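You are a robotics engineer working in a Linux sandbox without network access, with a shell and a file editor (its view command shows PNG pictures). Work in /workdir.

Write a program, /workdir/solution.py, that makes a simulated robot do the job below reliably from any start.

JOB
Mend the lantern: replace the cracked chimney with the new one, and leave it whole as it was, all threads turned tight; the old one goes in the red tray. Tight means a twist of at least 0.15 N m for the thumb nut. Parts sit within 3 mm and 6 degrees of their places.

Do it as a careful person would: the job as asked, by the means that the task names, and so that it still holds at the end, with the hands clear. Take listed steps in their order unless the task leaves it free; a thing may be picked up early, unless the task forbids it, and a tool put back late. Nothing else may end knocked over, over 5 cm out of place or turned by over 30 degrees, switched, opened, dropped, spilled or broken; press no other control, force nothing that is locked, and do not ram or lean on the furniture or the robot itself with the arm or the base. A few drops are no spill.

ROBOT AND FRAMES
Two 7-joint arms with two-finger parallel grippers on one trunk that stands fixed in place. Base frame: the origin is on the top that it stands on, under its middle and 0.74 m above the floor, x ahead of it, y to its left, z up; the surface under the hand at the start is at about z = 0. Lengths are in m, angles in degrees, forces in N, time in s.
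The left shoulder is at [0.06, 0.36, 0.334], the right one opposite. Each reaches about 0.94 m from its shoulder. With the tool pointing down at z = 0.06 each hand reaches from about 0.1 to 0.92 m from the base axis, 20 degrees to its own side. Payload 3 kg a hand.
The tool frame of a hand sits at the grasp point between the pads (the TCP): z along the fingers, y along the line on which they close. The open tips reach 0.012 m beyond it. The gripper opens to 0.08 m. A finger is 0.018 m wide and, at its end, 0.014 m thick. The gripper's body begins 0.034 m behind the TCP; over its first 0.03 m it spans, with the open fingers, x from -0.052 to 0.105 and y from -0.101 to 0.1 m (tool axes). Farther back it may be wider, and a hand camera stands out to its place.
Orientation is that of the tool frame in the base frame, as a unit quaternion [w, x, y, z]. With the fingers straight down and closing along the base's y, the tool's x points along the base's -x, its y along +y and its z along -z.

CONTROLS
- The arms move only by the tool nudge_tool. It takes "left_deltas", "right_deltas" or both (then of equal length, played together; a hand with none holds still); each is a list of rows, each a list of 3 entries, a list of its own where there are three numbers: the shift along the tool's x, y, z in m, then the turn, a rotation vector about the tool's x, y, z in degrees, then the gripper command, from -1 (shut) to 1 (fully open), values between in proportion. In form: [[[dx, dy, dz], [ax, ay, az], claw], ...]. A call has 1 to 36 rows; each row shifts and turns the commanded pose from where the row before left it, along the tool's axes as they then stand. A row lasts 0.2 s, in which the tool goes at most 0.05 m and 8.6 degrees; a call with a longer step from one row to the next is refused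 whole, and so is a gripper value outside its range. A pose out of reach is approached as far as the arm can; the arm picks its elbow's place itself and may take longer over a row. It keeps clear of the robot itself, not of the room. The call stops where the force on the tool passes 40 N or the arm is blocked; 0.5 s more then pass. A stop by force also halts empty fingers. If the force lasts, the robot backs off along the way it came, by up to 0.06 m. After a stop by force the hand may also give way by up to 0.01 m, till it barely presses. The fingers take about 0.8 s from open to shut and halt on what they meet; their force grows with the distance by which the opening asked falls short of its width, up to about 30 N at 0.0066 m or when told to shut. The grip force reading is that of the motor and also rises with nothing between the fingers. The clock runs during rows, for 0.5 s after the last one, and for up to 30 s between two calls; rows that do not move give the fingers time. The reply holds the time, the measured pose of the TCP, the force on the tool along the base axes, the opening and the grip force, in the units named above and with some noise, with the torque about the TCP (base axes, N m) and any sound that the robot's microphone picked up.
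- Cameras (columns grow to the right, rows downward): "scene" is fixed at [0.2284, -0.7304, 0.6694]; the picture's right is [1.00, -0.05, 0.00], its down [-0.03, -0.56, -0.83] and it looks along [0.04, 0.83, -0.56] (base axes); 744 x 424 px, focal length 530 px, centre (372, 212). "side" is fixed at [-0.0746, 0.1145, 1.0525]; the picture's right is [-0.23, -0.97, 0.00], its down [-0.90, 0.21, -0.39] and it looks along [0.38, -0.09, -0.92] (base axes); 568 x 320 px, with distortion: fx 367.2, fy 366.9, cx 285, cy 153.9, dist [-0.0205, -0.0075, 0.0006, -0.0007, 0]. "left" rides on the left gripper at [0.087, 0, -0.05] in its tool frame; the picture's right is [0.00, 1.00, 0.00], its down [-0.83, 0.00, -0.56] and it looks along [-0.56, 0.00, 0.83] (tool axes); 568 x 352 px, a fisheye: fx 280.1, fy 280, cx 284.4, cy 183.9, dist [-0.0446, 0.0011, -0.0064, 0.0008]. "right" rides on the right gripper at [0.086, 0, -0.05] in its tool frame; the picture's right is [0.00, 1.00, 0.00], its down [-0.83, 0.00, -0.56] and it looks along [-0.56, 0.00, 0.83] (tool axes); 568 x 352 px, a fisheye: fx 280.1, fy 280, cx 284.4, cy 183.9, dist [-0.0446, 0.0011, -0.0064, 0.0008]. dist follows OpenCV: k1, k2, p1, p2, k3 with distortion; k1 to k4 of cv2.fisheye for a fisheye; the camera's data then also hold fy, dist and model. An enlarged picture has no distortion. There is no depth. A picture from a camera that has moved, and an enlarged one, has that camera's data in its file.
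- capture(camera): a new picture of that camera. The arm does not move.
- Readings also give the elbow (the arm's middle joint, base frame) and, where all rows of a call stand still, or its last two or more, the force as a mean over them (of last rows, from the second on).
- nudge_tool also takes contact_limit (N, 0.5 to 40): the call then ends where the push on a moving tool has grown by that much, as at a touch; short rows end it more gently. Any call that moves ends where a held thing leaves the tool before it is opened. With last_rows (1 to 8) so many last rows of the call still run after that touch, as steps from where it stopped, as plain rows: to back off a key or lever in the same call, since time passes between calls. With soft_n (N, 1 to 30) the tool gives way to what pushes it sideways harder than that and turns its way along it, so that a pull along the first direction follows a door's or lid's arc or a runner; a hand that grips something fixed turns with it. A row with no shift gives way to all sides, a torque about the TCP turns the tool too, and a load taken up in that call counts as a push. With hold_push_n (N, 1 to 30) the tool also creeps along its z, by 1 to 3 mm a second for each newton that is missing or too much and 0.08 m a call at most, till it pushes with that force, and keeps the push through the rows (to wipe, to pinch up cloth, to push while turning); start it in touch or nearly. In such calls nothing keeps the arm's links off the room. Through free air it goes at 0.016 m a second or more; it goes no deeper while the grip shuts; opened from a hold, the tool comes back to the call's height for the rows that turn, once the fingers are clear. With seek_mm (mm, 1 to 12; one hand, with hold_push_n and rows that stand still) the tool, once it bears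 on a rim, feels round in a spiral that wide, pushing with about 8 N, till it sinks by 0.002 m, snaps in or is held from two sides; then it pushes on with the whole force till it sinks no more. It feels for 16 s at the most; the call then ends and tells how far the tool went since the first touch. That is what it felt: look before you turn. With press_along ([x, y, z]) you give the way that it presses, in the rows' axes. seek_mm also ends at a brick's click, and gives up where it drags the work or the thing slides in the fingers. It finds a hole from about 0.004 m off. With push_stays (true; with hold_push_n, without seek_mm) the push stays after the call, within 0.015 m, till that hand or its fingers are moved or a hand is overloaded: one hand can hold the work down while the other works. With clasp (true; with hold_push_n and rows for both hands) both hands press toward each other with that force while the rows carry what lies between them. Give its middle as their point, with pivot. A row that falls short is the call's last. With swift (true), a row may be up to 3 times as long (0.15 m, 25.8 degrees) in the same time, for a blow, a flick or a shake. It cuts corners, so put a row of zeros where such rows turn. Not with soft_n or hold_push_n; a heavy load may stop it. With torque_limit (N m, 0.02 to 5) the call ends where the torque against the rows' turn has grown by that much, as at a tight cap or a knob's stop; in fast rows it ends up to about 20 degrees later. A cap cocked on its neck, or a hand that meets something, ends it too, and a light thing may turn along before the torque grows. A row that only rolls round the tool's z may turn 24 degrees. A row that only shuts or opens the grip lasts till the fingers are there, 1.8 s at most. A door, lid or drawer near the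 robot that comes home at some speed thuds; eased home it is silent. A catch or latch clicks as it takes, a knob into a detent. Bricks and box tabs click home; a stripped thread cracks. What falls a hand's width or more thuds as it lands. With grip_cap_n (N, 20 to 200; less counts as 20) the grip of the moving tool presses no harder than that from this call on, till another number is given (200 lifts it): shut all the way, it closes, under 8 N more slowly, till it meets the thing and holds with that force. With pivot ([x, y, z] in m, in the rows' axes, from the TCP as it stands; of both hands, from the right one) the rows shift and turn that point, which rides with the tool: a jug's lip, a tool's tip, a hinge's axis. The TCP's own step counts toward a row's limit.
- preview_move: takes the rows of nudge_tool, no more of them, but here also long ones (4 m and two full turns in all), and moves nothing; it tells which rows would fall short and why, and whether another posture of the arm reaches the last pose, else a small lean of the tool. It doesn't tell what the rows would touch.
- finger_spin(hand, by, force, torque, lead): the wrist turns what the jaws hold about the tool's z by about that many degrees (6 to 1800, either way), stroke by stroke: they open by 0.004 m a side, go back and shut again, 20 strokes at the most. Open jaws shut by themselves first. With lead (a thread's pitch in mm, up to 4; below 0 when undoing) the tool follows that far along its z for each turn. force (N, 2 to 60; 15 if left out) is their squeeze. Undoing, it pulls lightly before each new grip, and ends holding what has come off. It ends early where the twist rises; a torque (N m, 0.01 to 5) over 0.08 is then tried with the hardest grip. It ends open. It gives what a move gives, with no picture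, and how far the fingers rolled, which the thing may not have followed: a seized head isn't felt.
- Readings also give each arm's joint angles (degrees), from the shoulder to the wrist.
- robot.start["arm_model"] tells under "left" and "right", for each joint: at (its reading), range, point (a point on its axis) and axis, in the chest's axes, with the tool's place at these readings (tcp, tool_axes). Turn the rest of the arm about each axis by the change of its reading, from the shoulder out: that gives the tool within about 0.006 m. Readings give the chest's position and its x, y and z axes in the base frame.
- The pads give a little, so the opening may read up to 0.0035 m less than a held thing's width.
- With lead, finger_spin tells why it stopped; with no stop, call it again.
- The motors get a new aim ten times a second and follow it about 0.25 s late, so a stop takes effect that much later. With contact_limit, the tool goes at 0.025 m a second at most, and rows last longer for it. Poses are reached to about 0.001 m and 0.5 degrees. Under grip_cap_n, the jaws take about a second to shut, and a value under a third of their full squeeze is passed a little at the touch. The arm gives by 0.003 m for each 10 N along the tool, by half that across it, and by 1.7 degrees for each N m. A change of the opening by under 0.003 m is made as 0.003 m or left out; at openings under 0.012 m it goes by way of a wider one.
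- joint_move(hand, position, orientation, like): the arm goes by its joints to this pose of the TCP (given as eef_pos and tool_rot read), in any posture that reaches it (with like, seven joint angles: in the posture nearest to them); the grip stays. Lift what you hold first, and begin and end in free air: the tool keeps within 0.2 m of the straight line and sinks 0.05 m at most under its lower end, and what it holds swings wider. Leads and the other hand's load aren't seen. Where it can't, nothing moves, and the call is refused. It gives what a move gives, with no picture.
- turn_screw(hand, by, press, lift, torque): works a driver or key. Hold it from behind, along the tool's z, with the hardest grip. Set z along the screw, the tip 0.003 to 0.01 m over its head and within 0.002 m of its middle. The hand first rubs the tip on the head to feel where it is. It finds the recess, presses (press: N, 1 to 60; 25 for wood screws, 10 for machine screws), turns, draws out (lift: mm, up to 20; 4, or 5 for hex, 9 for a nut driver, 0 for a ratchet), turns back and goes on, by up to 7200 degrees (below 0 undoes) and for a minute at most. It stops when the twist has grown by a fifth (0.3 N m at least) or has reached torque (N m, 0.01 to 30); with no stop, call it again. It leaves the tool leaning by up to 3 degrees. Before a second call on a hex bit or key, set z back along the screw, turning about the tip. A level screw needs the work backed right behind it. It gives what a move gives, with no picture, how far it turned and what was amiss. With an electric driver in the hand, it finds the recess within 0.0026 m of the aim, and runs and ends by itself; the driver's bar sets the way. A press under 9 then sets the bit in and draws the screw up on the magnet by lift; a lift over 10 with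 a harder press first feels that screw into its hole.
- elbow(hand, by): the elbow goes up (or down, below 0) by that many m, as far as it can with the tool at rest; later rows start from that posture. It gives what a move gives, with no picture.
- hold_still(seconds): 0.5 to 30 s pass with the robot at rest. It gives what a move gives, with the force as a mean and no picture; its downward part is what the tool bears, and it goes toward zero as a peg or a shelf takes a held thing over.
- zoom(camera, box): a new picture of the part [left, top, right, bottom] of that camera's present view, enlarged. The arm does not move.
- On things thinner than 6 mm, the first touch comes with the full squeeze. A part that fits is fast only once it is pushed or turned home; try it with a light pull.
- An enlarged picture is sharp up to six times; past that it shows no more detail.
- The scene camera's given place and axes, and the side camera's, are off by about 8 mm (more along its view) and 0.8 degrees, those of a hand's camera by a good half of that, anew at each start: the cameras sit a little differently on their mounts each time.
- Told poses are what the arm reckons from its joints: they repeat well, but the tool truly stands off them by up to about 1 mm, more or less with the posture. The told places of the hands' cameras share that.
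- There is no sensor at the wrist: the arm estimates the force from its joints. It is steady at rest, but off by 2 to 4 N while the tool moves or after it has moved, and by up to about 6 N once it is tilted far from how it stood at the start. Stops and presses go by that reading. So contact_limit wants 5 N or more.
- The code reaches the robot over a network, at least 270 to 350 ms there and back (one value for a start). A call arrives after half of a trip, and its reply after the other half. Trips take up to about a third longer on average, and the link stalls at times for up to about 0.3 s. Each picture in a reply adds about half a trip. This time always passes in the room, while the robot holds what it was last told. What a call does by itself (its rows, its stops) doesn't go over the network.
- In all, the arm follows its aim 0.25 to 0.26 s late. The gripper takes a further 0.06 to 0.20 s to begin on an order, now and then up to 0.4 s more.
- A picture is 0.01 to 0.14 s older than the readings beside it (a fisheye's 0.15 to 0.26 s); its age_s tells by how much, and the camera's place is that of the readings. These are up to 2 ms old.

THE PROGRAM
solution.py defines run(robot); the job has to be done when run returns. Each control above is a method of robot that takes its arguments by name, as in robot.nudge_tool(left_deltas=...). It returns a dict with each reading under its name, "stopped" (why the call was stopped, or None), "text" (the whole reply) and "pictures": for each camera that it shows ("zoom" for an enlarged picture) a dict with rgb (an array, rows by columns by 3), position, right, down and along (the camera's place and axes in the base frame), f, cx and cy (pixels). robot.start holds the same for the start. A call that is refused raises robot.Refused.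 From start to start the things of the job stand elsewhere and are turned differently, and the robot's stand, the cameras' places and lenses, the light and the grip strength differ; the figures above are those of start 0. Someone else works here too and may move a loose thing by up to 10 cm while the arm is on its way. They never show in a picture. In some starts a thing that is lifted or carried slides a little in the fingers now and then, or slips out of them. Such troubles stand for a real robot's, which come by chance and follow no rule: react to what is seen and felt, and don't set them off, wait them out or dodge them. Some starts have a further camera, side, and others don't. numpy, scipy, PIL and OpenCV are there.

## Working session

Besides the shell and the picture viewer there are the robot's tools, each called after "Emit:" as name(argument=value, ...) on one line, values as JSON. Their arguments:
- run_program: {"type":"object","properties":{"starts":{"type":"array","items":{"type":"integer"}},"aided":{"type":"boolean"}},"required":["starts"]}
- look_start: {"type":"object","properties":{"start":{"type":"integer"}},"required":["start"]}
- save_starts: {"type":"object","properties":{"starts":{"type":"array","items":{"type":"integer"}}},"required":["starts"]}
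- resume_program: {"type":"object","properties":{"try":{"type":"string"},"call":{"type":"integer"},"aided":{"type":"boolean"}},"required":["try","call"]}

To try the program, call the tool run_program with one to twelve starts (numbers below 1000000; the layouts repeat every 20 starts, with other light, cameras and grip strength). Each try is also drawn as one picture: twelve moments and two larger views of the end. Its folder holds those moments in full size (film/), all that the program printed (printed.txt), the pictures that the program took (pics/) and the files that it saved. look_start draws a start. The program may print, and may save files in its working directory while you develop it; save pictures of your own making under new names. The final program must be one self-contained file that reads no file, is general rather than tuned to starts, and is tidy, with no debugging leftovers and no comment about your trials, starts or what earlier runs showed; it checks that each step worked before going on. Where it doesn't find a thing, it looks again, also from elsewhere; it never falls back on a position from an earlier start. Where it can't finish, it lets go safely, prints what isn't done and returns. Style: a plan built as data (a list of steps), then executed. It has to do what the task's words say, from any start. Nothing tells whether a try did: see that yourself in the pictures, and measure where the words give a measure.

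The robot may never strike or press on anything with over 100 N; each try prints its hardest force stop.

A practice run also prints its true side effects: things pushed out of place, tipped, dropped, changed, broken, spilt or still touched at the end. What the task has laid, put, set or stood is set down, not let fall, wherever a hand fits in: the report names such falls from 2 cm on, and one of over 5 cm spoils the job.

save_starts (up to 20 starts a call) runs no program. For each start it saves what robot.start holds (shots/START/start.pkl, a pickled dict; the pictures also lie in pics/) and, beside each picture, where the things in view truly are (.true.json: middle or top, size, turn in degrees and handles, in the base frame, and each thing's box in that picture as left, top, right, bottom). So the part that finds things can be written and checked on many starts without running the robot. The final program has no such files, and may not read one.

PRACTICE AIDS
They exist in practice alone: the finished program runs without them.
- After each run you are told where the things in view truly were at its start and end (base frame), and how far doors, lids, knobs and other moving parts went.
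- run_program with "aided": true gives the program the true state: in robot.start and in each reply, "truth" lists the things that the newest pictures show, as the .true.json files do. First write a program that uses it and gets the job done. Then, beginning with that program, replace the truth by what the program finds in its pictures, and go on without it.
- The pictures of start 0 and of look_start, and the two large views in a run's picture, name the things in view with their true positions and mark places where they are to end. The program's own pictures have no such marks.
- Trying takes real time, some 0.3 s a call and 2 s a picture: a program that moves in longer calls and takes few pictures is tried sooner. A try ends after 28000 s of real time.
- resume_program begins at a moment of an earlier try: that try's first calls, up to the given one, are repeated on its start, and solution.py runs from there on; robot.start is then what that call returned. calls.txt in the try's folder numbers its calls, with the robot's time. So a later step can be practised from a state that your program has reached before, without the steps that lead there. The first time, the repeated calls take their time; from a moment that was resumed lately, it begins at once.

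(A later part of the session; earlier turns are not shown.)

```bash
cd /workdir && cat src/d_fit.py src/e_table.py src/f_arm.py
```

```text
# ---------------------------------------------------------------- fitting outlines

Match = namedtuple("Match", "view points pixels normals weights scale")
Fit = namedtuple("Fit", "pose quality match")


class Slack(namedtuple("Slack", "reach rise turn lean", defaults=[0.0, 0.0])):
    """How far a pose may be from its guess: sideways and in height (m), in yaw and in lean (degrees)."""

    def spread(self):
        return np.array([self.reach, self.reach, self.rise, self.turn, self.lean, self.lean])


def outline_in(view, shape, pose):
    """The shape's outline as this camera sees it: points on the part, their pixels and normals."""
    points, tangents = shape.outline((view.eye - pose[:3]) @ axes_of(pose))
    pixels = view.project(placed(pose, points))
    along = view.project(placed(pose, points + 0.1 * MM * tangents)) - pixels
    along /= np.linalg.norm(along, axis=1, keepdims=True) + 1e-12
    return points, pixels, along[:, ::-1] * [1, -1]


def search(view, shape, pose, slack):
    """The pose on a grid around the given one whose outline best follows the edges."""
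    def steps(span, step):
        count = int(span / step + 0.4)
        return np.arange(-count, count + 1) * step

    def agreement(turned):
        points, _, normals = outline_in(view, shape, turned)
        nx, ny = normals[::2].T
        seen = sample(grain, view.project(placed(turned, points[::2]) + shifts[:, None]))
        return (seen[..., 0] * (nx * nx - ny * ny) + seen[..., 1] * 2 * nx * ny).mean(1)

    grain = view.grain(max(1.0, 0.5 * shape.cell * view.scale(pose[:3])))
    outline = outline_in(view, shape, pose)[0]
    ray = view.eye - placed(pose, outline.mean(0))
    sideways, leans = steps(slack.reach, shape.cell), steps(slack.lean, 12)
    shifts = np.array(list(itertools.product(sideways, sideways, steps(slack.rise, 3 * shape.cell))))
    shifts = shifts @ np.array([[1, 0, 0], [0, 1, 0], ray / ray[2]])
    yaws = steps(slack.turn, np.degrees(shape.cell / np.abs(outline[:, :2]).max()))
    turns = [pose + [0, 0, 0, *angles] for angles in itertools.product(yaws, leans, leans)]
    scores = np.array([agreement(turned) for turned in turns])
    best_turn, best_shift = np.unravel_index(scores.argmax(), scores.shape)
    return turns[best_turn] + np.r_[shifts[best_shift], 0, 0, 0]


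def match_edges(view, shape, pose, reach):
    """Pairs each point of the outline with the clearest edge within reach of it."""
    points, pixels, normals = outline_in(view, shape, pose)
    scale = view.scale(placed(pose, points.mean(0)))
    step = max(reach * scale / 5, 0.6)
    offsets = np.arange(-7, 8) * step
    tones = sample(view.smooth(max(0.8, step)), pixels[:, None] + offsets[:, None] * normals[:, None])
    edge = np.linalg.norm(tones[:, 2:] - tones[:, :-2], axis=-1)
    before, here, after = edge[:, :-2], edge[:, 1:-1], edge[:, 2:]
    merit = here * ((here >= before) & (here > after)) * np.exp(-0.5 * (np.arange(-5, 6) / 3.0) ** 2)
    pick = np.arange(len(points)), merit.argmax(1)
    fine = 0.5 * (before[pick] - after[pick]) / np.minimum(before[pick] - 2 * here[pick] + after[pick], -1e-6)
    found = pixels + ((pick[1] - 5 + np.clip(fine, -1, 1)) * step)[:, None] * normals
    weights = ramp(here[pick], 0.02, 0.12) * (merit[pick] > 0) * view.shows(pixels, 7 * step)
    return Match(view, points, found, normals, weights, scale)


def misfits(matches, pose):
    """How far (m) each matched edge lies from the outline."""
    return np.concatenate([((m.view.project(placed(pose, m.points)) - m.pixels) * m.normals).sum(1) / m.scale
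                           for m in matches])


def least_squares(residuals, weights, guess, prior, spread, tolerances):
    """Robust Gauss-Newton; each unknown is held to its prior by its spread, or fixed if that is 0."""
    free = np.flatnonzero(spread)
    x = np.array(guess, float)
    for tolerance in tolerances:
        r = residuals(x)
        slopes = np.column_stack([(residuals(x + 1e-3 * spread * (np.arange(len(x)) == i)) - r) / 1e-3 for i in free])
        w = weights / (1 + (r / tolerance) ** 2) ** 2 / max(2 * tolerance, 0.4 * MM) ** 2
        normal = slopes.T @ (slopes * w[:, None]) + np.eye(len(free))
        x[free] -= spread[free] * np.linalg.solve(normal, slopes.T @ (w * r) + (x - prior)[free] / spread[free])
    return x


def quality_of(match, pose):
    """The share of the outline that lies on an edge, for the direction in which it is least."""
    on_edge = match.weights * (np.abs(misfits([match], pose)) < max(0.35 * MM, 0.8 / match.scale))
    counted = match.normals * np.where(match.view.shows(match.pixels), 1.0, 0.5)[:, None]
    ratio = np.linalg.solve(counted.T @ counted, match.normals.T @ (match.normals * on_edge[:, None]))
    return np.linalg.eigvals(ratio).real.min()


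def measure(view, shape, guess, slack):
    """Draws the shape's outline onto the edges of a view, looking less far each round."""
    pose = prior = search(view, shape, guess, slack)
    lean = min(slack.lean, 6)
    for reach in np.geomspace((1.5 + 0.3 * lean) * shape.cell, 0.7 * MM, 4 + int(lean / 2)):
        match = match_edges(view, shape, pose, reach)
        pose = least_squares(lambda p: misfits([match], p), match.weights, pose, prior, slack.spread(),
                             [0.8 * reach, 0.5 * reach, 0.5 * reach])
    return Fit(pose, quality_of(match, pose), match)


def agreed(fits, slack):
    """The pose that best suits the fits to several views."""
    matches = [fit.match for fit in fits]
    weights = np.concatenate([fit.match.weights * (abs(misfits([fit.match], fit.pose)) < 0.5 * MM) for fit in fits])
    return least_squares(lambda p: misfits(matches, p), weights, fits[0].pose, fits[0].pose, 4 * slack.spread(), [2 * MM] * 2)


def fit_mount(matches, pose, mount):
    """The camera's true place on the hand, from several views of a part that stood level at a known height."""
    def residuals(x):
        for m in matches:
            m.view.set_mount(x[6:])
        return misfits(matches, x[:6])

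    spread = np.array([0.05, 0.05, 0.7 * MM, 10, 0.15, 0.15, 6 * MM, 6 * MM, 6 * MM, 0.7, 0.7, 0.7])
    weights = np.concatenate([m.weights for m in matches])
    x = least_squares(residuals, weights, np.r_[pose, mount], np.r_[pose, np.zeros(6)], spread,
                      np.array([20, 5, 2, 1, 0.5, 0.4, 0.4, 0.4]) * MM)
    residuals(x)
    return x[:6], x[6:]


# ---------------------------------------------------------------- searching by colour

def flattened(view, image, xs, ys, z):
    """The image as it falls on the level plane at height z; 0 where the picture ends."""
    points = np.stack(np.broadcast_arrays(xs[:, None], ys[None], z), -1)
    pixels = view.project(points)
    return sample(image, pixels) * view.shows(pixels)


def stencil(patch, yaw, cell):
    """Weights that give 1 on the patch's colour with none of it around, and 0 on an even area."""
    span = np.arange(-int(0.145 / cell), int(0.145 / cell) + 1) * cell
    c, s, _ = heading(yaw)
    distance = patch.distance(c * span[:, None] + s * span, c * span - s * span[:, None])
    inside = ramp(distance, cell / 2, -cell / 2)
    around = (distance > cell) * (distance < patch.margin)
    return (inside / inside.sum() - around / around.sum()).astype(np.float32)


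def scan(views, kind, z, middle, reach, count=4):
    """The likeliest poses of a kind of thing that stands at height z within reach of the middle."""
    cell = 2.5 * MM
    xs, ys = (np.arange(c - r - 0.1, c + r + 0.1, cell) for c, r in zip(middle[:2], np.broadcast_to(reach, 2)))
    yaws = np.arange(0, max(kind.period, 1), 10)
    stencils = [[stencil(patch, yaw, cell) for patch in kind.patches] for yaw in yaws]
    scores = []
    for view in views:
        flats = [flattened(view, view.colour(p.colour), xs, ys, z + p.z) for p in kind.patches]
        scores.append([np.mean([cv2.filter2D(f, -1, s, borderType=cv2.BORDER_CONSTANT)
                                for f, s in zip(flats, turned)], 0) for turned in stencils])
    scores = np.clip(scores, 0, None)
    if len(views) > 1:
        scores = ndimage.maximum_filter(scores, (1, 1, 7, 7)) + 0.2 * scores
    scores = scores.mean(0)
    border = int(0.1 / cell)
    open_to = np.pad(np.ones((len(xs) - 2 * border, len(ys) - 2 * border), bool), border)
    found = []
    for _ in range(count):
        k, i, j = np.unravel_index((scores * open_to).argmax(), scores.shape)
        found.append((pose_at((xs[i], ys[j]), z, yaws[k]), scores[k, i, j]))
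        open_to &= np.hypot(xs[:, None] - xs[i], ys - ys[j]) > min(2 * kind.radius, 0.05)
    return found


# ---------------------------------------------------------------- room on the table

class Table:
    """A map of the table: where a camera sees the wood, nothing stands in its line of sight.

    The things that the job moves about are passed to its methods as others.
    """

    CELL = 0.01
    XS, YS = np.arange(-0.1, 1.0, CELL), np.arange(-0.8, 0.8, CELL)

    def __init__(self, views):
        def shown(z, *colours):
            flats = [flattened(view, view.colour(colour), self.XS, self.YS, z) for view in views for colour in colours]
            return ndimage.binary_opening(np.max(flats, 0) > 0.5, iterations=2)

        def distance_from(cells):
            return ndimage.distance_transform_edt(~cells) * self.CELL

        bare = shown(0.0, "wood")
        hidden = ~bare & ~shown(0.09, "wood", "red")
        solid = ndimage.binary_propagation(ndimage.binary_erosion(hidden, iterations=5, border_value=1), mask=hidden)
        overhanging = ~shown(0.18, "wood", "red") & (distance_from(solid) < 0.06)
        self.from_edge, self.from_tall = distance_from(~bare), distance_from(solid | overhanging)
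        self.cells = np.stack(np.broadcast_arrays(self.XS[:, None], self.YS, 0.0), -1)

    def give_up(self, spot):
        """Marks a spot that turned out not to be bare."""
        self.from_edge = np.minimum(self.from_edge, apart(self.cells, spot) - 0.03)

    def room(self, points, others=()):
        """How far each point is from anything tall."""
        index = np.moveaxis(points - self.cells[0, 0], -1, 0)[:2] / self.CELL
        gaps = [apart(points, thing.pose) - thing.kind.radius for thing in others if thing.kind is not NUT]
        return np.min([ndimage.map_coordinates(self.from_tall, index, order=1), *gaps], 0)

    def room_along(self, start, end):
        return self.room(np.linspace(start[:3], end[:3], 20)).min()

    def hand_room(self, points, yaws, others):
        """The gap between anything tall and the gripper's two ends, its camera and its front."""
        corners = ((0, 0.02), (90, 0.07), (180, 0.07), (270, 0.07))
        return np.min([self.room(points + out * heading(yaws + turn), others) for turn, out in corners], 0) - 0.04

    def free_spot(self, arm, radius, others, near, taker=None):
        """A bare spot with room for a thing, the hand and the wrist, where the taker can get at it as well.

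        Gives the room to spare, the spot and the hand's yaw.
        """
        taker = taker or arm
        nearest, farthest = (0.44, 0.66) if arm.tilt else (0.31, 0.73)
        reach, takers_reach = apart(self.cells, arm.shoulder) + 1e-6, apart(self.cells, taker.shoulder)
        back = (arm.shoulder - self.cells) * [1, 1, 0] / reach[..., None]
        turns = np.arange(-90, 91, 15)[:, None, None]
        yaws = arm.easy_yaw(self.cells) + turns
        limits = [self.from_edge - radius - 0.03, reach - nearest, farthest - reach, takers_reach - 0.31, 0.73 - takers_reach,
                  self.cells[..., 0] - 0.18, *(self.cells[..., 1] * each.side + 0.22 for each in (arm, taker)),
                  *(apart(self.cells, thing.pose) - thing.kind.radius - radius - 0.05 for thing in others),
                  *(self.room(self.cells + length * back, others) - 0.06 for length in (0.1, 0.17))]
        leaning = np.array([0.0, 0.1, 0.2]) * np.sin(np.radians(arm.tilt))
        hand = [self.hand_room(self.cells + out * heading(yaws), yaws, others) for out in set(leaning)]
        spare = np.minimum(np.min(limits, 0), np.min(hand, 0))
        merit = np.minimum(spare, 0.05) - 0.03 * apart(self.cells, near) - 5e-5 * abs(turns)
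        best = np.unravel_index(merit.argmax(), merit.shape)
        return spare[best], self.cells[best[1:]], yaws[best]


# ---------------------------------------------------------------- the arms
# A hand's yaw is the way that its camera faces, counted on without wrapping. Its tilt, about the line on which
# the fingers close, is 0 when they point straight down and grows as they swing toward the camera's side.
# Its bank is a further turn about the fingers.

SIDES = {"left": 1, "right": -1}
CLEAR_Z = 0.29   # above everything on the table
TIPS = 0.012     # how far the finger tips reach below the TCP


def claw_for(opening):
    return round(opening / 0.04 - 1, 3)


def pause(claw, count=1):
    return [[[0, 0, 0], [0, 0, 0], claw]] * count


def roll(by, count, claw, lead=0.0):
    """Rows that roll the tool clockwise, seen from above, and lower it by lead on the way."""
    turn = [0, 0, round(by / count, 1)]
    return [[[0, 0, lead], turn, claw]] + [[[0, 0, 0], turn, claw]] * (count - 1)


def after(position, axes, row, pivot=(0, 0, 0)):
    turned = axes @ Rotation.from_rotvec(row[1], degrees=True).as_matrix()
    return position + axes @ row[0] + (axes - turned) @ pivot, turned


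class Arm:
    def __init__(self, robot, hand):
        self.robot, self.hand, self.side = robot, hand, SIDES[hand]
        self.shoulder = np.array([0.06, 0.36 * self.side, 0.334])
        self.yaw, self.tilt, self.bank, self.claw = 0.0, 0.0, 0.0, 1.0
        self.read(robot.start)
        self.aim_where_it_is()
        self.first_picture = robot.start["pictures"][hand], self.tcp, self.axes
        self.mount = np.zeros(6)
        self.table = None
        self.misses = []   # the places and yaws that the hand did not get to
        self.load = None   # the thing in the fingers
        self.hold = None   # its place and axes in the tool's frame

    def read(self, reply):
        w, x, y, z = reply[self.hand + "_tool_rot"]
        self.tcp, self.axes = np.array(reply[self.hand + "_eef_pos"]), Rotation.from_quat([x, y, z, w]).as_matrix()
        self.opening, self.force = reply[self.hand + "_finger_gap"], np.array(reply[self.hand + "_ft_force"])

    def axes_at(self, yaw):
        return Rotation.from_euler("ZYZ", [yaw, 180 + self.tilt, self.bank], degrees=True).as_matrix()

    def yaw_of(self, axes):
        return self.yaw + wrapped(bearing(axes[:, 1]) - 90 - self.yaw)

    def aim_where_it_is(self):
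        self.aim, self.aim_axes, self.yaw = self.tcp, self.axes, self.yaw_of(self.axes)

    def easy_yaw(self, place):
        """The yaw at which the wrist is in the middle of its range."""
        return bearing(place[..., :3] - self.shoulder) - 45 * self.side

    def yaw_at(self, place, yaw):
        """The same yaw, within the wrist's range."""
        return self.easy_yaw(place) + wrapped(yaw - self.easy_yaw(place))

    def strain(self, place):
        """0 for a place on the table that is easy to get at, 1 or more for one that the hand will hardly reach."""
        reach, across = apart(place, self.shoulder), -place[1] * self.side
        return ramp(reach, 0.33, 0.27) + ramp(reach, 0.75, 0.85) + ramp(across, 0.15, 0.35) + 0.4 * len(self.missed(place))

    def missed(self, place):
        """The yaws at which the hand has failed to get to a place."""
        return [yaw for miss, yaw in self.misses if apart(miss, place) < 0.04]

    def require_at(self, target, yaw, within, why):
        if np.linalg.norm(self.tcp - target) > within:
            self.misses.append((target, yaw))
            raise Trouble(f"the {self.hand} hand does not get to its place: {why}")

    def within_reach(self, place, z):
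        """The point over a place at height z, or as high as the arm gets there."""
        out = apart(place, self.shoulder) - 0.088
        return at(place, min(z, self.shoulder[2] - 0.21 + np.sqrt(max(0.705**2 - out**2, 0.03))))

    # Moving

    def play(self, rows, **options):
        """Runs the rows; gives the reason if they were stopped."""
        for first in range(0, len(rows), 36):
            batch = rows[first:first + 36]
            reply = self.robot.nudge_tool(**{self.hand + "_deltas": batch}, **options)
            self.read(reply)
            self.claw = batch[-1][2]
            if reply["stopped"]:
                self.aim_where_it_is()
                return reply["stopped"]
            for row in batch:
                self.aim, self.aim_axes = after(self.aim, self.aim_axes, row, options.get("pivot", (0, 0, 0)))
                self.yaw = self.yaw_of(self.aim_axes)
            if "out of reach" in reply["text"]:
                self.aim_where_it_is()
        return None

    def do(self, rows, **options):
        stop = self.play(rows, **options)
        require(stop is None, f"the {self.hand} arm was stopped: {stop}")

    def rows_to(self, target, yaw, step):
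        lean = Rotation.from_matrix(self.axes_at(self.yaw).T @ self.aim_axes).as_rotvec(degrees=True)
        count = int(max(np.linalg.norm(target - self.aim) / step, (abs(yaw - self.yaw) + np.linalg.norm(lean)) / 8)) + 1
        rows, position, axes = [], self.aim, self.aim_axes
        for share in np.arange(1, count + 1) / count:
            wanted = (self.axes_at(self.yaw + share * (yaw - self.yaw))
                      @ Rotation.from_rotvec((1 - share) * lean, degrees=True).as_matrix())
            shift = (self.aim + share * (target - self.aim) - position) @ axes
            turn = Rotation.from_matrix(axes.T @ wanted).as_rotvec(degrees=True)
            rows.append([shift.round(4).tolist(), turn.round(1).tolist(), self.claw])
            position, axes = after(position, axes, rows[-1])
        return rows

    def go(self, target, yaw=None, step=None):
        yaw = self.yaw if yaw is None else yaw
        self.do(self.rows_to(target, yaw, step or (0.02 if self.load else 0.04)))
        self.require_at(target, yaw, 0.04, "out of reach")

    def set_tilt(self, tilt, bank=0.0):
        self.tilt, self.bank = tilt, bank
        self.go(self.aim)

    def turn(self, by):
        """Rolls the hand clockwise, seen from above."""
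        self.do(roll(by, int(abs(by) / 23) + 1, self.claw))

    def settle(self, target, yaw=None, within=0.6 * MM):
        """Brings the TCP, or the load's underside, to a point close by, against the friction in the joints."""
        yaw, force = self.yaw if yaw is None else yaw, self.force
        for count in range(7):
            miss, twist = target - self.tip(), yaw - self.yaw_of(self.axes)
            if np.linalg.norm(miss * [1, 1, 0.4]) < within * (1 + 0.1 * count) and abs(twist) < 0.7:
                return
            require(np.linalg.norm(self.force - force) < 9, f"something is in the {self.hand} hand's way")
            gain = 1.0 if np.linalg.norm(miss) > 2 * MM else 0.6
            self.go(self.aim + gain * miss, yaw if abs(twist) >= 0.7 else self.yaw, step=0.01)
        self.require_at(target + self.tcp - self.tip(), yaw, within + 1.5 * MM, "it does not settle")

    def clear_z(self, place):
        """The height at which the hand passes over everything from here to a place, and its load does."""
        near_tall = self.load and self.table.room_along(self.aim, place) < self.load.kind.radius + 0.04
        return CLEAR_Z + max(self.hang() if near_tall else 0.0, TIPS)

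    def rise(self, z=0.0):
        target = self.within_reach(self.aim, max(z, self.clear_z(self.aim)))
        if target[2] > self.aim[2] + MM:
            self.go(target)
        if self.tilt and not self.load:
            self.set_tilt(0.0)

    def travel(self, place, yaw, z=0.0):
        """Rises and crosses to a place."""
        self.rise(self.clear_z(place))
        target, yaw = self.within_reach(place, max(z, self.clear_z(place))), self.yaw_at(place, yaw)
        if np.linalg.norm(target - self.aim) > 3 * MM or abs(yaw - self.yaw) > 1:
            self.go(target, yaw)

    def go_home(self):
        self.travel(np.array([0.36, 0.5 * self.side, 0.0]), -70 * self.side, 0.45)

    def approach(self, target):
        """Goes to a point slowly, and ends softly at anything in the way."""
        force = self.force
        stop = self.play(self.rows_to(target, self.yaw, 0.01), contact_limit=9)
        if stop and np.linalg.norm(self.force - force) < 6:
            self.check_load()
            stop = self.play(self.rows_to(target, self.yaw, 0.01), contact_limit=9)
        self.check_load()
        self.require_at(target, self.yaw, 5 * MM, stop or "out of reach")

    def descend(self, z):
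        self.approach(at(self.aim, z))

    def touch_down(self, z):
        """Lowers the load till its underside rests, at z or little deeper; gives the height where it did."""
        target = at(self.aim, z + self.hang() - 5 * MM)
        require(self.play(self.rows_to(target, self.yaw, 2 * MM), contact_limit=5), "nothing bears the load")
        self.check_load()
        return self.tip()[2]

    # Holding

    def open(self, opening):
        self.load = None
        if self.claw != claw_for(opening):
            self.do(pause(claw_for(opening)))

    def shut_on(self, thing):
        self.do(pause(-1), grip_cap_n=thing.kind.grip.squeeze)
        require(self.is_on(thing), f"the fingers did not close on the {thing.name}")
        self.load = thing
        self.note_load(thing.pose[:3], axes_of(thing.pose))

    def is_on(self, thing):
        return abs(self.opening - thing.kind.grip.width) < 1.5 * MM + 0.04 * thing.kind.grip.width

    def check_load(self):
        if self.load:
            require(self.is_on(self.load), f"the {self.load.name} has left the fingers")

    def note_load(self, position, axes):
        self.hold = (position - self.tcp) @ self.axes, self.axes.T @ axes

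    def tip(self):
        """The middle of the load's underside, or else the TCP."""
        return self.tcp + self.axes @ self.hold[0] if self.load else self.tcp

    def hang(self):
        return self.tcp[2] - self.tip()[2]

    def load_pose(self):
        return np.r_[self.tip(), Rotation.from_matrix(self.axes @ self.hold[1]).as_euler("ZYX", degrees=True)]

    def tcp_for(self, place, yaw):
        """Where the TCP has to be, at this yaw, for the load's underside to be at a place."""
        return place[:3] - self.axes_at(yaw) @ self.hold[0]

    # Looking

    def look(self):
        return View(self.robot.capture(camera=self.hand)["pictures"][self.hand], self.mount)

    def camera(self):
        picture, tcp, axes = self.first_picture
        turn = self.axes @ axes.T
        moved = {key: turn @ picture[key] for key in ("right", "down", "along")}
        return Camera({**picture, **moved, "position": self.tcp + turn @ (picture["position"] - tcp)}, self.mount)

    def zoom(self, shape, pose, margin):
        """An enlarged view of where the shape should be, with a margin (m) around it."""
        camera = self.camera()
        pixels = outline_in(camera, shape, pose)[1]
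        half = np.ptp(pixels, axis=0).max() / 2 + margin * camera.scale(pose[:3])
        half = int(np.clip(half, 50, camera.size.min() / 2 - 1))
        x, y = np.clip((pixels.min(0) + pixels.max(0)) / 2, half, camera.size - half).astype(int).tolist()
        reply = self.robot.zoom(camera=self.hand, box=[x - half, y - half, x + half, y + half])
        return View(reply["pictures"]["zoom"], self.mount)
```

```bash
cd /workdir && cat dev/harness.py dev/inject.py dev/lib.py dev/show.py lg.sh build.sh dev/mkresume.py
```

```text
# ================================================================ dev harness (not in the final file)
import pickle as _pk, time as _time, traceback as _tb, sys as _sys, zlib as _zl, base64 as _b64
np.set_printoptions(precision=2, suppress=True, linewidth=220)
_S = dict(t=0.0, call=0, pic=0, truth={}, fits=[], job=None, step='', states=[])
_KINDS = {n: v for n, v in globals().items() if isinstance(v, Kind)}
def _kname(kind): return [n for n, v in _KINDS.items() if v is kind][0]
def _mm(p): return np.r_[np.array(p[:3]) * 1000, p[3:]].round(1).tolist()
def _log(*a):
    with open('log.txt', 'a') as f: f.write(f"{_S['call']:4d} {_S['t']:6.1f} " + ' '.join(str(x) for x in a) + '\n')
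class _Robot:
    def __init__(s, r, start=None): s._r = r; s.start = start or r.start; s.Refused = r.Refused
    def __getattr__(s, name):
        fn = getattr(s._r, name)
        def call(**k):
            try: r = fn(**k)
            except s.Refused as e: _log('REFUSED', name, e); raise
            _S['call'] += 1; _S['t'] = r.get('t', _S['t'])
            for p in (r.get('pictures') or {}).values(): _S['pic'] += 1; p['idx'] = _S['pic']; p['call'] = _S['call']
            if 'truth' in r: _S['truth'] = r.pop('truth') or []; _S['aided'] = True
            if any(w in r.get('text', '') for w in ('thud', 'crack', 'click', 'sound')): _log('SOUND', r['text'][-200:].replace('\n', ' ') if 0 else [l for l in r['text'].split('\n') if any(w in l for w in ('thud', 'click', 'sound', 'crack')) and 'cracked chimney' not in l])
            hs = [k['hand']] if 'hand' in k else [h for h in SIDES if h + '_deltas' in k]
            for h in hs:
                a = _S['job'].arms[h]; w, x, y, z = r[h + '_tool_rot']; R = Rotation.from_quat([x, y, z, w]).as_matrix()
                extra = {q: v for q, v in r.items() if not q.startswith(('left_', 'right_', 'chest', 'pict', 'text', 'stopped', 'arm_m')) and q != 't'}
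                _log(name[:5], h[0], len(k.get(h + '_deltas', [])), ('d' + str(_mm(a.aim_axes @ k[h + '_deltas'][0][0]))) if len(k.get(h + '_deltas', [])) == 1 else '', {q: v for q, v in k.items() if 'deltas' not in q and q != 'hand'} or '', _mm(r[h + '_eef_pos']), f"y{wrapped(bearing(R[:, 1]) - 90):.1f}" + (f" t{a.tilt:.0f}" if a.tilt else '') + f" j7={r[h + '_joint angles'][6]}",
                     'F', r[h + '_ft_force'], 'Tz', r[h + '_wrist_torque'][2], 'gap', r[h + '_finger_gap'], r[h + '_finger_force'], r['stopped'] or '', extra or '', r['text'][:260].replace('\n', ' ') if name != 'nudge_tool' or 'out of reach' in r['text'] else '')
            return r
        return call
def _true_near(pose, shape):
    names = {'nut': ['thumb nut'], 'upturned': ['thumb nut'], 'on_edge': ['thumb nut'], 'hood': ['lantern hood'], 'hung': ['lantern hood'], 'foot': ['lantern foot'], 'stud': ['lantern foot'], 'studs': ['lantern foot']}.get(shape, ['new chimney', 'cracked chimney'])
    c = []
    for t in _S['truth']:
        if t['name'] in names and 'centre' in t:
            p = np.r_[t['centre'][:2], NUT_Z if shape == 'studs' else t['foot_top_z'][0], t['yaw'], t['tilt'], 0]
            c += [np.r_[p[:2] + s * STUD_X * heading(p[3])[:2], NUT_Z, p[3:]] for s in (1, -1)] if shape == 'stud' else [p]
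    return min(c, key=lambda p: np.linalg.norm(p[:3] - pose[:3])) if c else None
def _callers():
    f, out = _sys._getframe(2), []
    while f and len(out) < 2:
        if f.f_code.co_name not in ('glance', 'sight', '<lambda>'): out.append(f.f_code.co_name)
        f = f.f_back
    return '<'.join(out)
def _err(pose, t): return '' if t is None else f"err {_mm(pose - t)[:3]} {wrapped(pose[3] - t[3], 180):.0f} tilt {t[4]}"
_measure = measure
def measure(view, shape, guess, slack):
    f = _measure(view, shape, guess, slack); name = shape.outline.__name__[:-8]; t = _true_near(f.pose, name)
    hand = min(SIDES, key=lambda h: np.linalg.norm(_S['job'].arms[h].tcp - view.eye))
    _S['fits'].append(dict(calls=[view.picture['call']], pics=[view.picture['idx']], shape=name, cell=shape.cell, guess=guess.copy(), slack=tuple(slack), pose=f.pose.copy(), q=f.quality, truth=t, step=_S['step'], mount=_S['job'].arms[hand].mount.copy(), hand=hand, by=_callers()))
    if f.quality > shape.sure - 0.1 or name not in ('upturned', 'on_edge'): _log('   FIT', name, 'pic', view.picture['idx'], f'q={f.quality:.2f}', _mm(f.pose), 'moved', _mm(f.pose - guess)[:4], _err(f.pose, t))
    return f
_agreed = agreed
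def agreed(fits, slack):
    pose = _agreed(fits, slack); last = _S['fits'][-1]
    _S['fits'].append({**last, 'pose': pose.copy(), 'by': 'AGREED ' + last['by'], 'pics': [f.match.view.picture['idx'] for f in fits], 'agreed': True})
    _log('   AGREED', _mm(pose), _err(pose, last['truth'])); return pose
_scan = scan
def scan(views, kind, z, middle, reach, *a):
    out = _scan(views, kind, z, middle, reach, *a); name = _kname(kind)
    _S['fits'].append(dict(pics=[v.picture.get('idx') for v in views], shape='scan ' + name, out=[(p.copy(), s) for p, s in out], z=z, middle=np.array(middle), step=_S['step']))
    _log('   SCAN', name, [v.picture.get('idx') for v in views], ' '.join(f'{_mm(p[:4])}:{s:.2f}' for p, s in out[:3])); return out
_free_spot = Table.free_spot
def _spot(s, arm, *a):
    out = _free_spot(s, arm, *a); _log('   SPOT', arm.hand, f'{out[0] * 1000:.0f}', _mm(out[1]), f'{out[2]:.0f}'); return out
Table.free_spot = _spot
_init = Trouble.__init__
def _trouble(s, *a): _init(s, *a); _log('TROUBLE', *a)
Trouble.__init__ = _trouble
def _slim(p): return {**p, 'rgb': np.zeros_like(p['rgb'])}
def _state(job, index):
    arms = {h: {**{k: v for k, v in vars(a).items() if k not in ('robot', 'table', 'load', 'first_picture')}, 'load': a.load and a.load.name, 'first_picture': (_slim(a.first_picture[0]), *a.first_picture[1:])} for h, a in job.arms.items()}
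    things = [{**vars(t), 'kind': _kname(t.kind), 'kinds': None} for t in job.things]
    start = {**{k: v for k, v in job.robot.start.items() if k not in ('truth', 'pictures')}, 'pictures': {n: _slim(p) for n, p in job.robot.start['pictures'].items()}}
    return _zl.compress(_pk.dumps(dict(index=index, call=_S['call'], arms=arms, things=things, start=start, table=job.table and vars(job.table))))
def _restore(job, st):
    for t, v in zip(job.things, st['things']): vars(t).update({**v, 'kind': _KINDS[v['kind']], 'kinds': t.kinds})
    job.table = Table.__new__(Table); vars(job.table).update(st['table'])
    for h, a in job.arms.items():
        vars(a).update(st['arms'][h]); a.table = job.table; a.load = next((t for t in job.things if t.name == a.load), None)
_Job, _PLAN = Job, PLAN
def Job(robot):
    _S['job'] = _Job(robot)
    if _S.get('resume'): _restore(_S['job'], _S['resume'])
    return _S['job']
def _save(): _pk.dump(_S['fits'], open('fits.pkl', 'wb')); _pk.dump(_S['states'], open('states.pkl', 'wb'))
_attempt = attempt
def attempt(job, step):
    _S['step'] = step.words; _log('=====', step.words)
    if step in _PLAN: _S['states'].append((_PLAN.index(step), _S['call'], _state(job, _PLAN.index(step))))
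    ok = _attempt(job, step); _save()
    return ok
_run = run
def run(robot):
    global PLAN
    start = None
    if '_RESUME' in globals():
        st = _S['resume'] = _pk.loads(_zl.decompress(_b64.b64decode(_RESUME))); start = st['start']; _S['call'] = st['call']
        PLAN = _PLAN[st['index']:globals().get('_UNTIL')]
    if '_TWEAK' in globals(): PLAN = _TWEAK(PLAN)
    try: _run(_Robot(robot, start))
    except Exception: _log(_tb.format_exc()); print(_tb.format_exc()[-700:])
    _save()

# fault injection, in aided practice only: lets go of a carried thing at a random moment
_rng = None; _done = set()
_go = Arm.go
def _go_drop(self, target, yaw=None, step=None):
    global _rng
    if _rng is None: _rng = np.random.default_rng(int(self.robot.start['pictures']['scene']['rgb'].sum()) % 100000)
    d = np.linalg.norm(target - self.aim)
    if _S.get('aided') and self.load and not self.tilt and d > 0.05 and _S['step'] not in _done and _rng.random() < _P.get(self.load.name.split()[-1], 0) * min(d / 0.5, 1):
        _done.add(_S['step']); u = _rng.random(); yaw = self.yaw if yaw is None else yaw
        _go(self, self.aim + u * (target - self.aim), self.yaw + u * (yaw - self.yaw), step)
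        _log('INJECT', self.load.name, _mm(self.tip())); print('  drop', self.load.name, self.tip().round(2))
        self.do(pause(claw_for(min(self.opening + 0.006, 0.08)))); self.do(pause(-1)); self.check_load()
    _go(self, target, yaw, step)
Arm.go = _go_drop
_P = {'nut': 0.45, 'hood': 0.45, 'chimney': 0.45}
import sys; sys.path.insert(0,'/workdir/dev')
from pk import *
import os,time
for _f in sorted(glob.glob('/workdir/src/[a-e]_*.py')): exec(open(_f).read())
np.set_printoptions(precision=3,suppress=True,linewidth=200)
def draw(view,shape=None,pose=None,matches=(),up=1):
    im=cv2.resize(bgr(view.picture),None,fx=up,fy=up,interpolation=cv2.INTER_CUBIC)
    q=lambda u:tuple(int(v) for v in np.round(((np.clip(u,-5000,5000)+0.5)*up-0.5)*16))
    if shape:
        for u in outline_in(view,shape,pose)[1]: cv2.circle(im,q(u),12,(255,0,255),-1,cv2.LINE_AA,4)
    for m in matches:
        if m.view is view:
            for u,w in zip(m.pixels,m.weights):
                if w>0.2: cv2.circle(im,q(u),8,(255,255,0),-1,cv2.LINE_AA,4)
    return im
def mm(p): return np.r_[np.array(p[:3])*1000,p[3:]].round(2)
def picture(run,idx):
    fs=[f for f in sorted(glob.glob(f'/workdir/runs/{run}/pics/*.png'),key=lambda f:int(os.path.basename(f).split('_')[0])) if '/000_' not in f]
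    f=fs[idx-1]; j=json.load(open(f[:-4]+'.json'))
    p={k:(np.array(v) if isinstance(v,list) else v) for k,v in j.items()}; p['rgb']=cv2.imread(f)[...,::-1].copy(); return p
def fits_of(run): return load(f'/workdir/runs/{run}/fits.pkl')
def views_of(run,f): return [View(picture(run,i),f['mount']) for i in f['pics']]
def shape_of(f): return Shape(globals()[f['shape']+'_outline'],f['cell'],0)
def refit(run,f): return measure(views_of(run,f)[-1],shape_of(f),f['guess'],Slack(*f['slack']))
# show.py cols scale run idx... [run idx...]   (idx 'e' = last film frame, 'r' suffix = raw)
from lib import *
if os.path.exists('/workdir/v/a.png'): os.remove('/workdir/v/a.png')
ims=[];labs=[]
for a in sys.argv[3:]:
    if 'start' in a: run=a; F=fits_of(run); continue
    if a[0]=='f': ims.append(cv2.resize(cv2.imread(sorted(glob.glob(f'/workdir/runs/{run}/film/*'))[int(a[1:])]),(568,324))); labs.append(a); continue
    i=int(a.rstrip('r')); f=[f for f in F if i in f['pics'] and 'pose' in f and not f.get('agreed')]
    if f and a[-1]!='r':
        f=f[-1]; ims.append(draw(View(picture(run,i),f['mount']),shape_of(f),f['pose'])); labs.append(f"{run[9:]} {i} {f['shape']} {f['q']:.2f}")
    else: ims.append(bgr(picture(run,i))); labs.append(f'{run[9:]} {i}')
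sheet(ims,'/workdir/v/a.png',int(sys.argv[1]),float(sys.argv[2]),labs)
#!/bin/bash
# lg.sh run from to  (call numbers)
awk -v a=$2 -v b=$3 '$1>=a && $1<=b' runs/$1/log.txt | sed -E 's/\{"(left|right) joints allow[^}]*\}//; s/; the commanded pose is now the measured one//; s/stopped in row/STOP/; s/the force on the tool changed by as much as was asked/touch/; s/\{.contact_limit.: ([0-9]+)\}/cl\1/; s/\{.grip_cap_n.: ([0-9]+)\}/cap\1/; s/, /,/g; s/ +/ /g; s/,0\.0,0\.0\]/]/g; s/nudge //' | cut -c1-${4:-170}
#!/bin/bash
# build.sh [final]
cd /workdir
if [ "$1" = final ]; then cat src/*.py > solution.py; else cat src/*.py dev/harness.py $@ > solution.py; fi
python3 dev/undef.py; python3 -c "exec(open('solution.py').read())" && wc -l solution.py
# mkresume.py RUN index [until] -> dev/_state.py ; prints the call number
import sys, base64; sys.path.insert(0,'/workdir/dev')
from pk import *
for index,call,blob in load(f'/workdir/runs/{sys.argv[1]}/states.pkl'):
    if index==int(sys.argv[2]):
        open('/workdir/dev/_state.py','w').write(f"_RESUME = {base64.b64encode(blob)!r}\n_UNTIL = {sys.argv[3] if len(sys.argv)>3 else None}\n"); print('call',call,len(blob))
```

```bash
cd /workdir && for s in 55 60; do echo == $s; grep -n "TROUBLE\|INJECT\|SOUND" runs/026_start$s/log.txt | cut -c1-160 | head -20; done; ./lg.sh 026_start55 128 150 190 | awk '!/FIT/ || /q=0.[5-9]/ || /q=0.4/' | head -70
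```

```text
== 55
140: 108  220.5 TROUBLE the right arm was stopped: stopped in row 3 (right hand): the held thing left the tool; the commanded pose is now the measured one
180: 122  244.3 TROUBLE the first thumb nut is not seen where it should be
198: 129  257.8 TROUBLE the first thumb nut is not seen where it should be
216: 136  271.9 TROUBLE the first thumb nut is not seen where it should be
233: 143  285.4 TROUBLE the first thumb nut is not seen where it should be
== 60
152: 122  245.3 INJECT first thumb nut [227.2, 81.6, 290.1]
153: 123  246.6 SOUND ['heard: thud']
156: 124  248.1 TROUBLE the first thumb nut has left the fingers
167: 128  252.3 TROUBLE the first thumb nut is not seen there
172: 129  252.3 TROUBLE the first thumb nut is not seen there
177: 130  252.3 TROUBLE the first thumb nut is not seen there
182: 131  252.3 TROUBLE the first thumb nut is not seen there
187: 132  252.3 TROUBLE the first thumb nut is not seen there
192: 133  252.3 TROUBLE the first thumb nut is not seen there
200: 136  267.0 TROUBLE the first thumb nut is not seen there
205: 137  267.0 TROUBLE the first thumb nut is not seen there
210: 138  267.0 TROUBLE the first thumb nut is not seen there
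237: 149  296.1 TROUBLE the first thumb nut is not seen where it should be
252: 156  310.2 TROUBLE the first thumb nut is not seen where it should be
267: 163  324.1 TROUBLE the first thumb nut is not seen where it should be
282: 170  338.2 TROUBLE the first thumb nut is not seen where it should be
 128 257.8 r 14 cl9 [540.4,20.0,167.3] y57.8 j7=-12.1 F [-0.4,2.5,0.0] Tz 0.12 gap 0.0321 0.0 
 129 257.8 FIT nut pic 57 q=0.49 [540.2,20.1,152.4,0.0] moved [0.0,-0.2,0.5,0.0] err [1.2,1.1,0.4] -54 tilt 0.0
 129 257.8 TROUBLE the first thumb nut is not seen where it should be
 130 260.1 r 4 [540.2,20.5,302.0] y57.8 j7=-15.6 F [-0.3,1.6,0.8] Tz -0.08 gap 0.0321 0.1 
 130 260.1 SPOT left 50 [710.0,160.0,0.0] -92
 130 260.1 SPOT right 54 [690.0,-190.0,0.0] 60
 131 261.5 r 2 [510.7,-28.0,301.7] y57.8 j7=-20.1 F [0.7,1.7,0.1] Tz 0.13 gap 0.0321 0.0 
 132 261.5 FIT hood pic 58 q=0.77 [510.6,-27.3,142.4,57.7,-0.1,-0.1] moved [-0.1,0.1,0.1,0.0] err [0.6,0.7,0.4] -0 tilt 0.0
 132 261.5 FIT hood pic 58 q=0.77 [510.6,-27.3,142.4,57.7,-0.1,-0.1] moved [-0.1,0.1,0.1,0.0] err [0.6,0.7,0.4] -0 tilt 0.0
 133 263.6 r 2 [540.4,20.9,301.6] y58.3 j7=-15.9 F [0.1,3.0,0.3] Tz 0.18 gap 0.0321 0.0 
 134 263.6 FIT upturned pic 59 q=0.43 [540.2,20.0,152.5,0.0] moved [0.3,-0.5,0.6,0.0] err [1.2,1.0,0.5] -54 tilt 0.0
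 134 263.6 FIT upturned pic 59 q=0.44 [541.8,22.3,145.4,0.0] moved [1.9,1.9,-6.4,0.0] err [2.8,3.3,-6.6] -54 tilt 0.0
 134 263.6 FIT on_edge pic 59 q=0.45 [541.2,19.7,147.6,25.2] moved [1.2,-0.7,-4.3,25.2] err [2.2,0.7,-4.4] -29 tilt 0.0
 134 263.6 FIT on_edge pic 59 q=0.41 [543.1,25.4,136.9,60.5] moved [3.1,4.9,-14.9,60.5] err [4.1,6.4,-15.1] 6 tilt 0.0
 134 263.6 FIT nut pic 59 q=0.95 [540.4,20.2,151.3,0.0] moved [0.5,-0.3,-0.5,0.0] err [1.4,1.2,-0.7] -54 tilt 0.0
 134 263.6 FIT nut pic 59 q=0.97 [540.3,20.1,151.6,0.0] moved [0.4,-0.4,-0.2,0.0] err [1.3,1.1,-0.4] -54 tilt 0.0
 134 263.6 FIT nut pic 59 q=0.59 [543.7,27.3,147.1,0.0,-8.4,21.4] moved [3.7,6.9,-4.7,0.0] err [4.7,8.3,-4.9] -54 tilt 0.0
 134 263.6 FIT nut pic 59 q=0.58 [546.4,29.5,155.8,0.0,-34.9,41.6] moved [6.5,9.1,4.0,0.0] err [7.4,10.5,3.8] -54 tilt 0.0
 135 271.9 r 14 cl9 [540.1,20.5,166.7] y58.3 j7=-12.4 F [0.5,0.3,1.1] Tz 0.29 gap 0.0321 0.0 
 136 271.9 FIT nut pic 60 q=0.46 [538.9,17.6,154.1,0.0] moved [-1.5,-2.6,2.8,0.0] err [-0.1,-1.4,2.1] -54 tilt 0.0
 136 271.9 TROUBLE the first thumb nut is not seen where it should be
 137 274.3 r 4 [539.5,20.6,302.4] y58.3 j7=-16.0 F [0.5,2.6,0.8] Tz 0.12 gap 0.0321 0.0 
 137 274.3 SPOT left 50 [710.0,160.0,0.0] -92
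 137 274.3 SPOT right 55 [690.0,-190.0,0.0] 60
 138 275.8 r 2 [510.8,-27.6,301.5] y57.8 j7=-20.0 F [0.4,1.5,0.4] Tz 0.22 gap 0.0321 0.1 
 139 275.8 FIT hood pic 61 q=0.76 [510.6,-27.2,142.3,57.7,-0.0,-0.1] moved [0.2,0.1,-0.1,0.0] err [0.6,0.8,0.3] -0 tilt 0.0
 139 275.8 FIT hood pic 61 q=0.77 [510.6,-27.2,142.3,57.7,-0.0,-0.1] moved [0.2,0.1,-0.1,0.0] err [0.6,0.8,0.3] -0 tilt 0.0
 140 277.6 r 2 [541.0,20.8,301.8] y57.8 j7=-15.5 F [-0.8,1.9,0.6] Tz -0.06 gap 0.0321 0.1 
 141 277.6 FIT upturned pic 62 q=0.42 [540.2,20.4,152.4,0.0] moved [-0.2,0.2,1.1,0.0] err [1.2,1.4,0.4] -54 tilt 0.0
 141 277.6 FIT upturned pic 62 q=0.42 [540.3,20.6,151.8,0.0] moved [-0.1,0.4,0.5,0.0] err [1.3,1.6,-0.2] -54 tilt 0.0
 141 277.6 FIT on_edge pic 62 q=0.41 [541.2,22.9,143.7,68.2] moved [0.8,2.6,-7.6,68.2] err [2.2,3.9,-8.3] 14 tilt 0.0
 141 277.6 FIT nut pic 62 q=0.95 [540.4,20.5,151.4,0.0] moved [-0.1,0.3,0.1,0.0] err [1.4,1.5,-0.6] -54 tilt 0.0
 141 277.6 FIT nut pic 62 q=0.97 [540.3,20.4,151.8,0.0] moved [-0.2,0.1,0.5,0.0] err [1.3,1.4,-0.2] -54 tilt 0.0
 141 277.6 FIT nut pic 62 q=0.62 [545.0,25.7,148.8,0.0,-18.0,18.1] moved [4.5,5.5,-2.5,0.0] err [6.0,6.7,-3.2] -54 tilt 0.0
 141 277.6 FIT nut pic 62 q=0.56 [546.6,29.9,155.5,0.0,-34.8,40.9] moved [6.1,9.7,4.1,0.0] err [7.6,10.9,3.5] -54 tilt 0.0
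 142 285.4 r 14 cl9 [540.7,20.4,166.4] y57.7 j7=-11.9 F [0.9,1.4,1.0] Tz 0.26 gap 0.0321 0.1 
 143 285.4 FIT nut pic 63 q=0.54 [539.5,19.2,153.1,0.0] moved [-0.9,-1.4,1.6,0.0] err [0.5,0.2,1.1] -54 tilt 0.0
 143 285.4 TROUBLE the first thumb nut is not seen where it should be
 144 287.7 r 4 [540.2,20.4,302.2] y57.7 j7=-15.6 F [0.9,0.0,-0.1] Tz 0.2 gap 0.0321 0.1 
 145 291.7 r 15 [360.2,-499.9,450.2] y70.0 j7=-83.2 F [0.5,2.6,1.1] Tz 0.07 gap 0.0321 0.0 
```

```bash
cd /workdir && python3 dev/show.py 3 0.7 026_start55 57r 57 60r 60 63r 63
```

```text
(no output)
```

View /workdir/v/a.png

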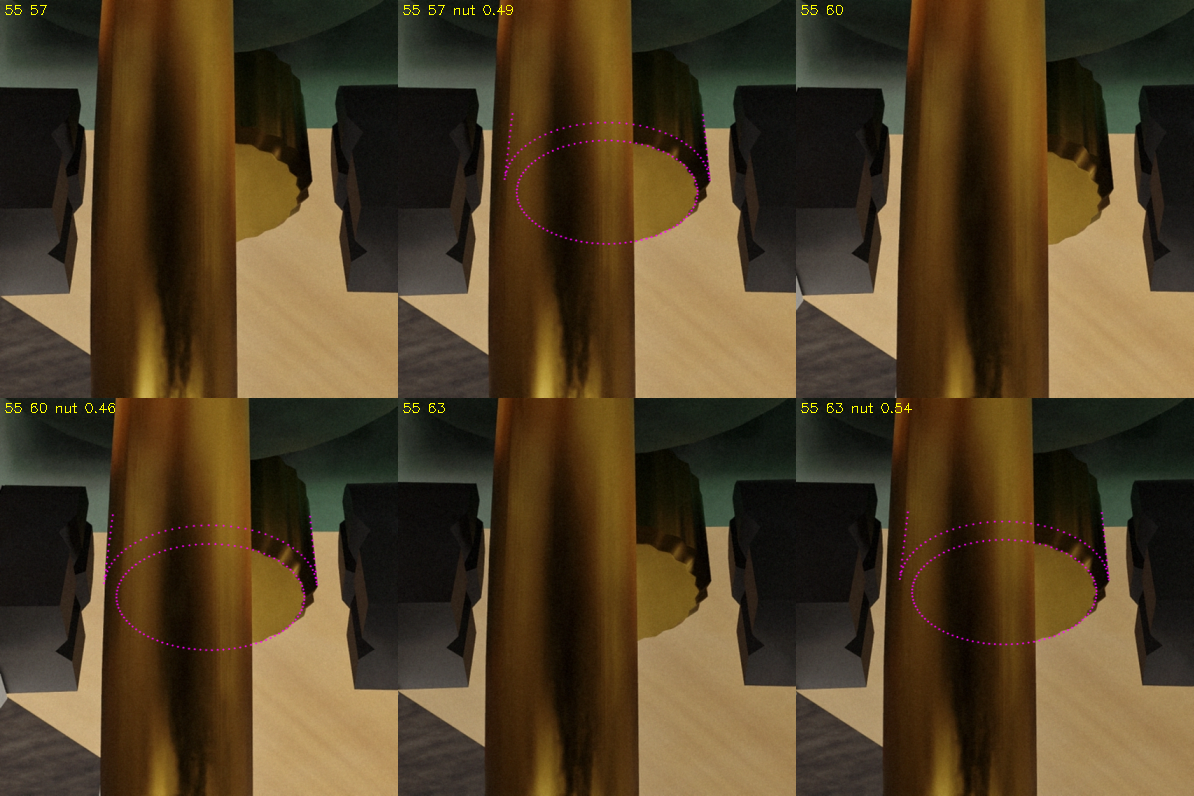

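```bash
cd /workdir && cat > lg.sh <<'EOF'
#!/bin/bash
# lg.sh run from to [width]  (call numbers); of several FIT lines of one picture only the best is shown
awk -v a=$2 -v b=$3 '$1>=a && $1<=b' runs/$1/log.txt | awk '
function flush(){ if(best!="") print best; best=""; bq=-1; pic="" }
$3=="FIT"{ q=substr($7,3)+0; if($6!=pic) flush(); pic=$6; if(q>bq){bq=q;best=$0}; next }
{ flush(); print } END{flush()}' | sed -E 's/\{"(left|right) joints allow[^}]*\}//; s/; the commanded pose is now the measured one//; s/stopped in row/STOP/; s/the force on the tool changed by as much as was asked/touch/; s/\{.contact_limit.: ([0-9]+)\}/cl\1/; s/\{.grip_cap_n.: ([0-9]+)\}/cap\1/; s/, /,/g; s/ +/ /g; s/,0\.0,0\.0\]/]/g; s/nudge //; s/ Tz [-0-9.]+//; s/moved \[[^]]*\] //' | cut -c1-${4:-170}
EOF
for s in 63 54 62; do echo == $s; grep "TROUBLE\|INJECT\|SOUND\|=====" runs/026_start$s/log.txt | grep -v "not seen there" | cut -c1-160 | tail -n +4 | head -24; done
```

```text
== 63
  35   64.3 ===== unscrew the first thumb nut
 114  232.7 ===== lay the first thumb nut aside
 116  241.1 INJECT first thumb nut [446.4, -338.6, 286.9]
 117  242.4 SOUND ['heard: thud']
 118  243.9 TROUBLE the first thumb nut has left the fingers
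 129  272.0 TROUBLE the right hand does not get to its place: stopped in row 1 (right hand): the force on the tool changed by as much as was asked; the commande
 148  326.2 ===== unscrew the second thumb nut
 234  505.5 ===== lay the second thumb nut aside
 236  511.7 INJECT second thumb nut [452.7, 139.5, 288.9]
 237  513.5 SOUND ['heard: thud']
 238  515.1 TROUBLE the second thumb nut has left the fingers
 273  603.4 TROUBLE the left arm was stopped: stopped in row 6 (left hand): the held thing left the tool; the commanded pose is now the measured one
 298  663.0 ===== take off the hood and lay it aside
 309  684.4 TROUBLE the hood is not seen where it should be
 316  697.4 TROUBLE the fingers did not close on the hood
 326  713.5 TROUBLE the fingers did not close on the hood
 334  726.6 TROUBLE the hood is not seen where it should be
 339  736.8 TROUBLE the hood is not seen where it should be
== 54
  35   65.3 ===== unscrew the first thumb nut
 119  242.2 ===== lay the first thumb nut aside
 130  271.0 ===== unscrew the second thumb nut
 207  441.5 ===== lay the second thumb nut aside
 217  469.4 ===== take off the hood and lay it aside
 236  511.6 ===== stand the cracked chimney in the red tray
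 260  562.0 ===== seat the new chimney in the lantern
 284  610.4 ===== put the hood back on
 300  646.6 INJECT hood [460.7, 116.1, 237.0]
 301  647.8 SOUND ['heard: thud']
 302  649.2 TROUBLE the hood has left the fingers
 340  713.1 TROUBLE the hood is not seen where it should be
 348  732.3 TROUBLE the hood is not seen where it should be
 355  750.8 TROUBLE the hood is not seen where it should be
 362  769.4 TROUBLE the hood is not seen where it should be
== 62
  35   64.4 ===== unscrew the first thumb nut
 118  231.4 ===== lay the first thumb nut aside
 119  233.8 INJECT first thumb nut [605.5, -52.9, 248.8]
 120  235.1 SOUND ['heard: thud']
 121  236.5 TROUBLE the first thumb nut has left the fingers
 151  307.0 ===== unscrew the second thumb nut
 234  472.1 ===== lay the second thumb nut aside
 236  480.1 INJECT second thumb nut [697.8, 206.3, 285.9]
 237  481.8 SOUND ['heard: thud']
 238  483.2 TROUBLE the second thumb nut has left the fingers
 294  629.3 TROUBLE the second thumb nut is not seen where it should be
 321  710.7 ===== take off the hood and lay it aside
 342  758.6 ===== stand the cracked chimney in the red tray
 366  808.8 ===== seat the new chimney in the lantern
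 379  839.0 INJECT new chimney [394.9, 235.2, 148.9]
 380  840.3 SOUND ['heard: thud']
 381  842.9 TROUBLE the new chimney has left the fingers
 413  899.9 ===== put the hood back on
 427  940.1 INJECT hood [539.6, -124.7, 239.2]
 428  941.9 SOUND ['heard: thud, thud']
 429  943.1 TROUBLE the hood has left the fingers
 465 1010.7 TROUBLE the hood is not seen where it should be
 473 1032.2 TROUBLE the hood is not seen where it should be
 481 1052.0 TROUBLE the hood is not seen where it should be
```

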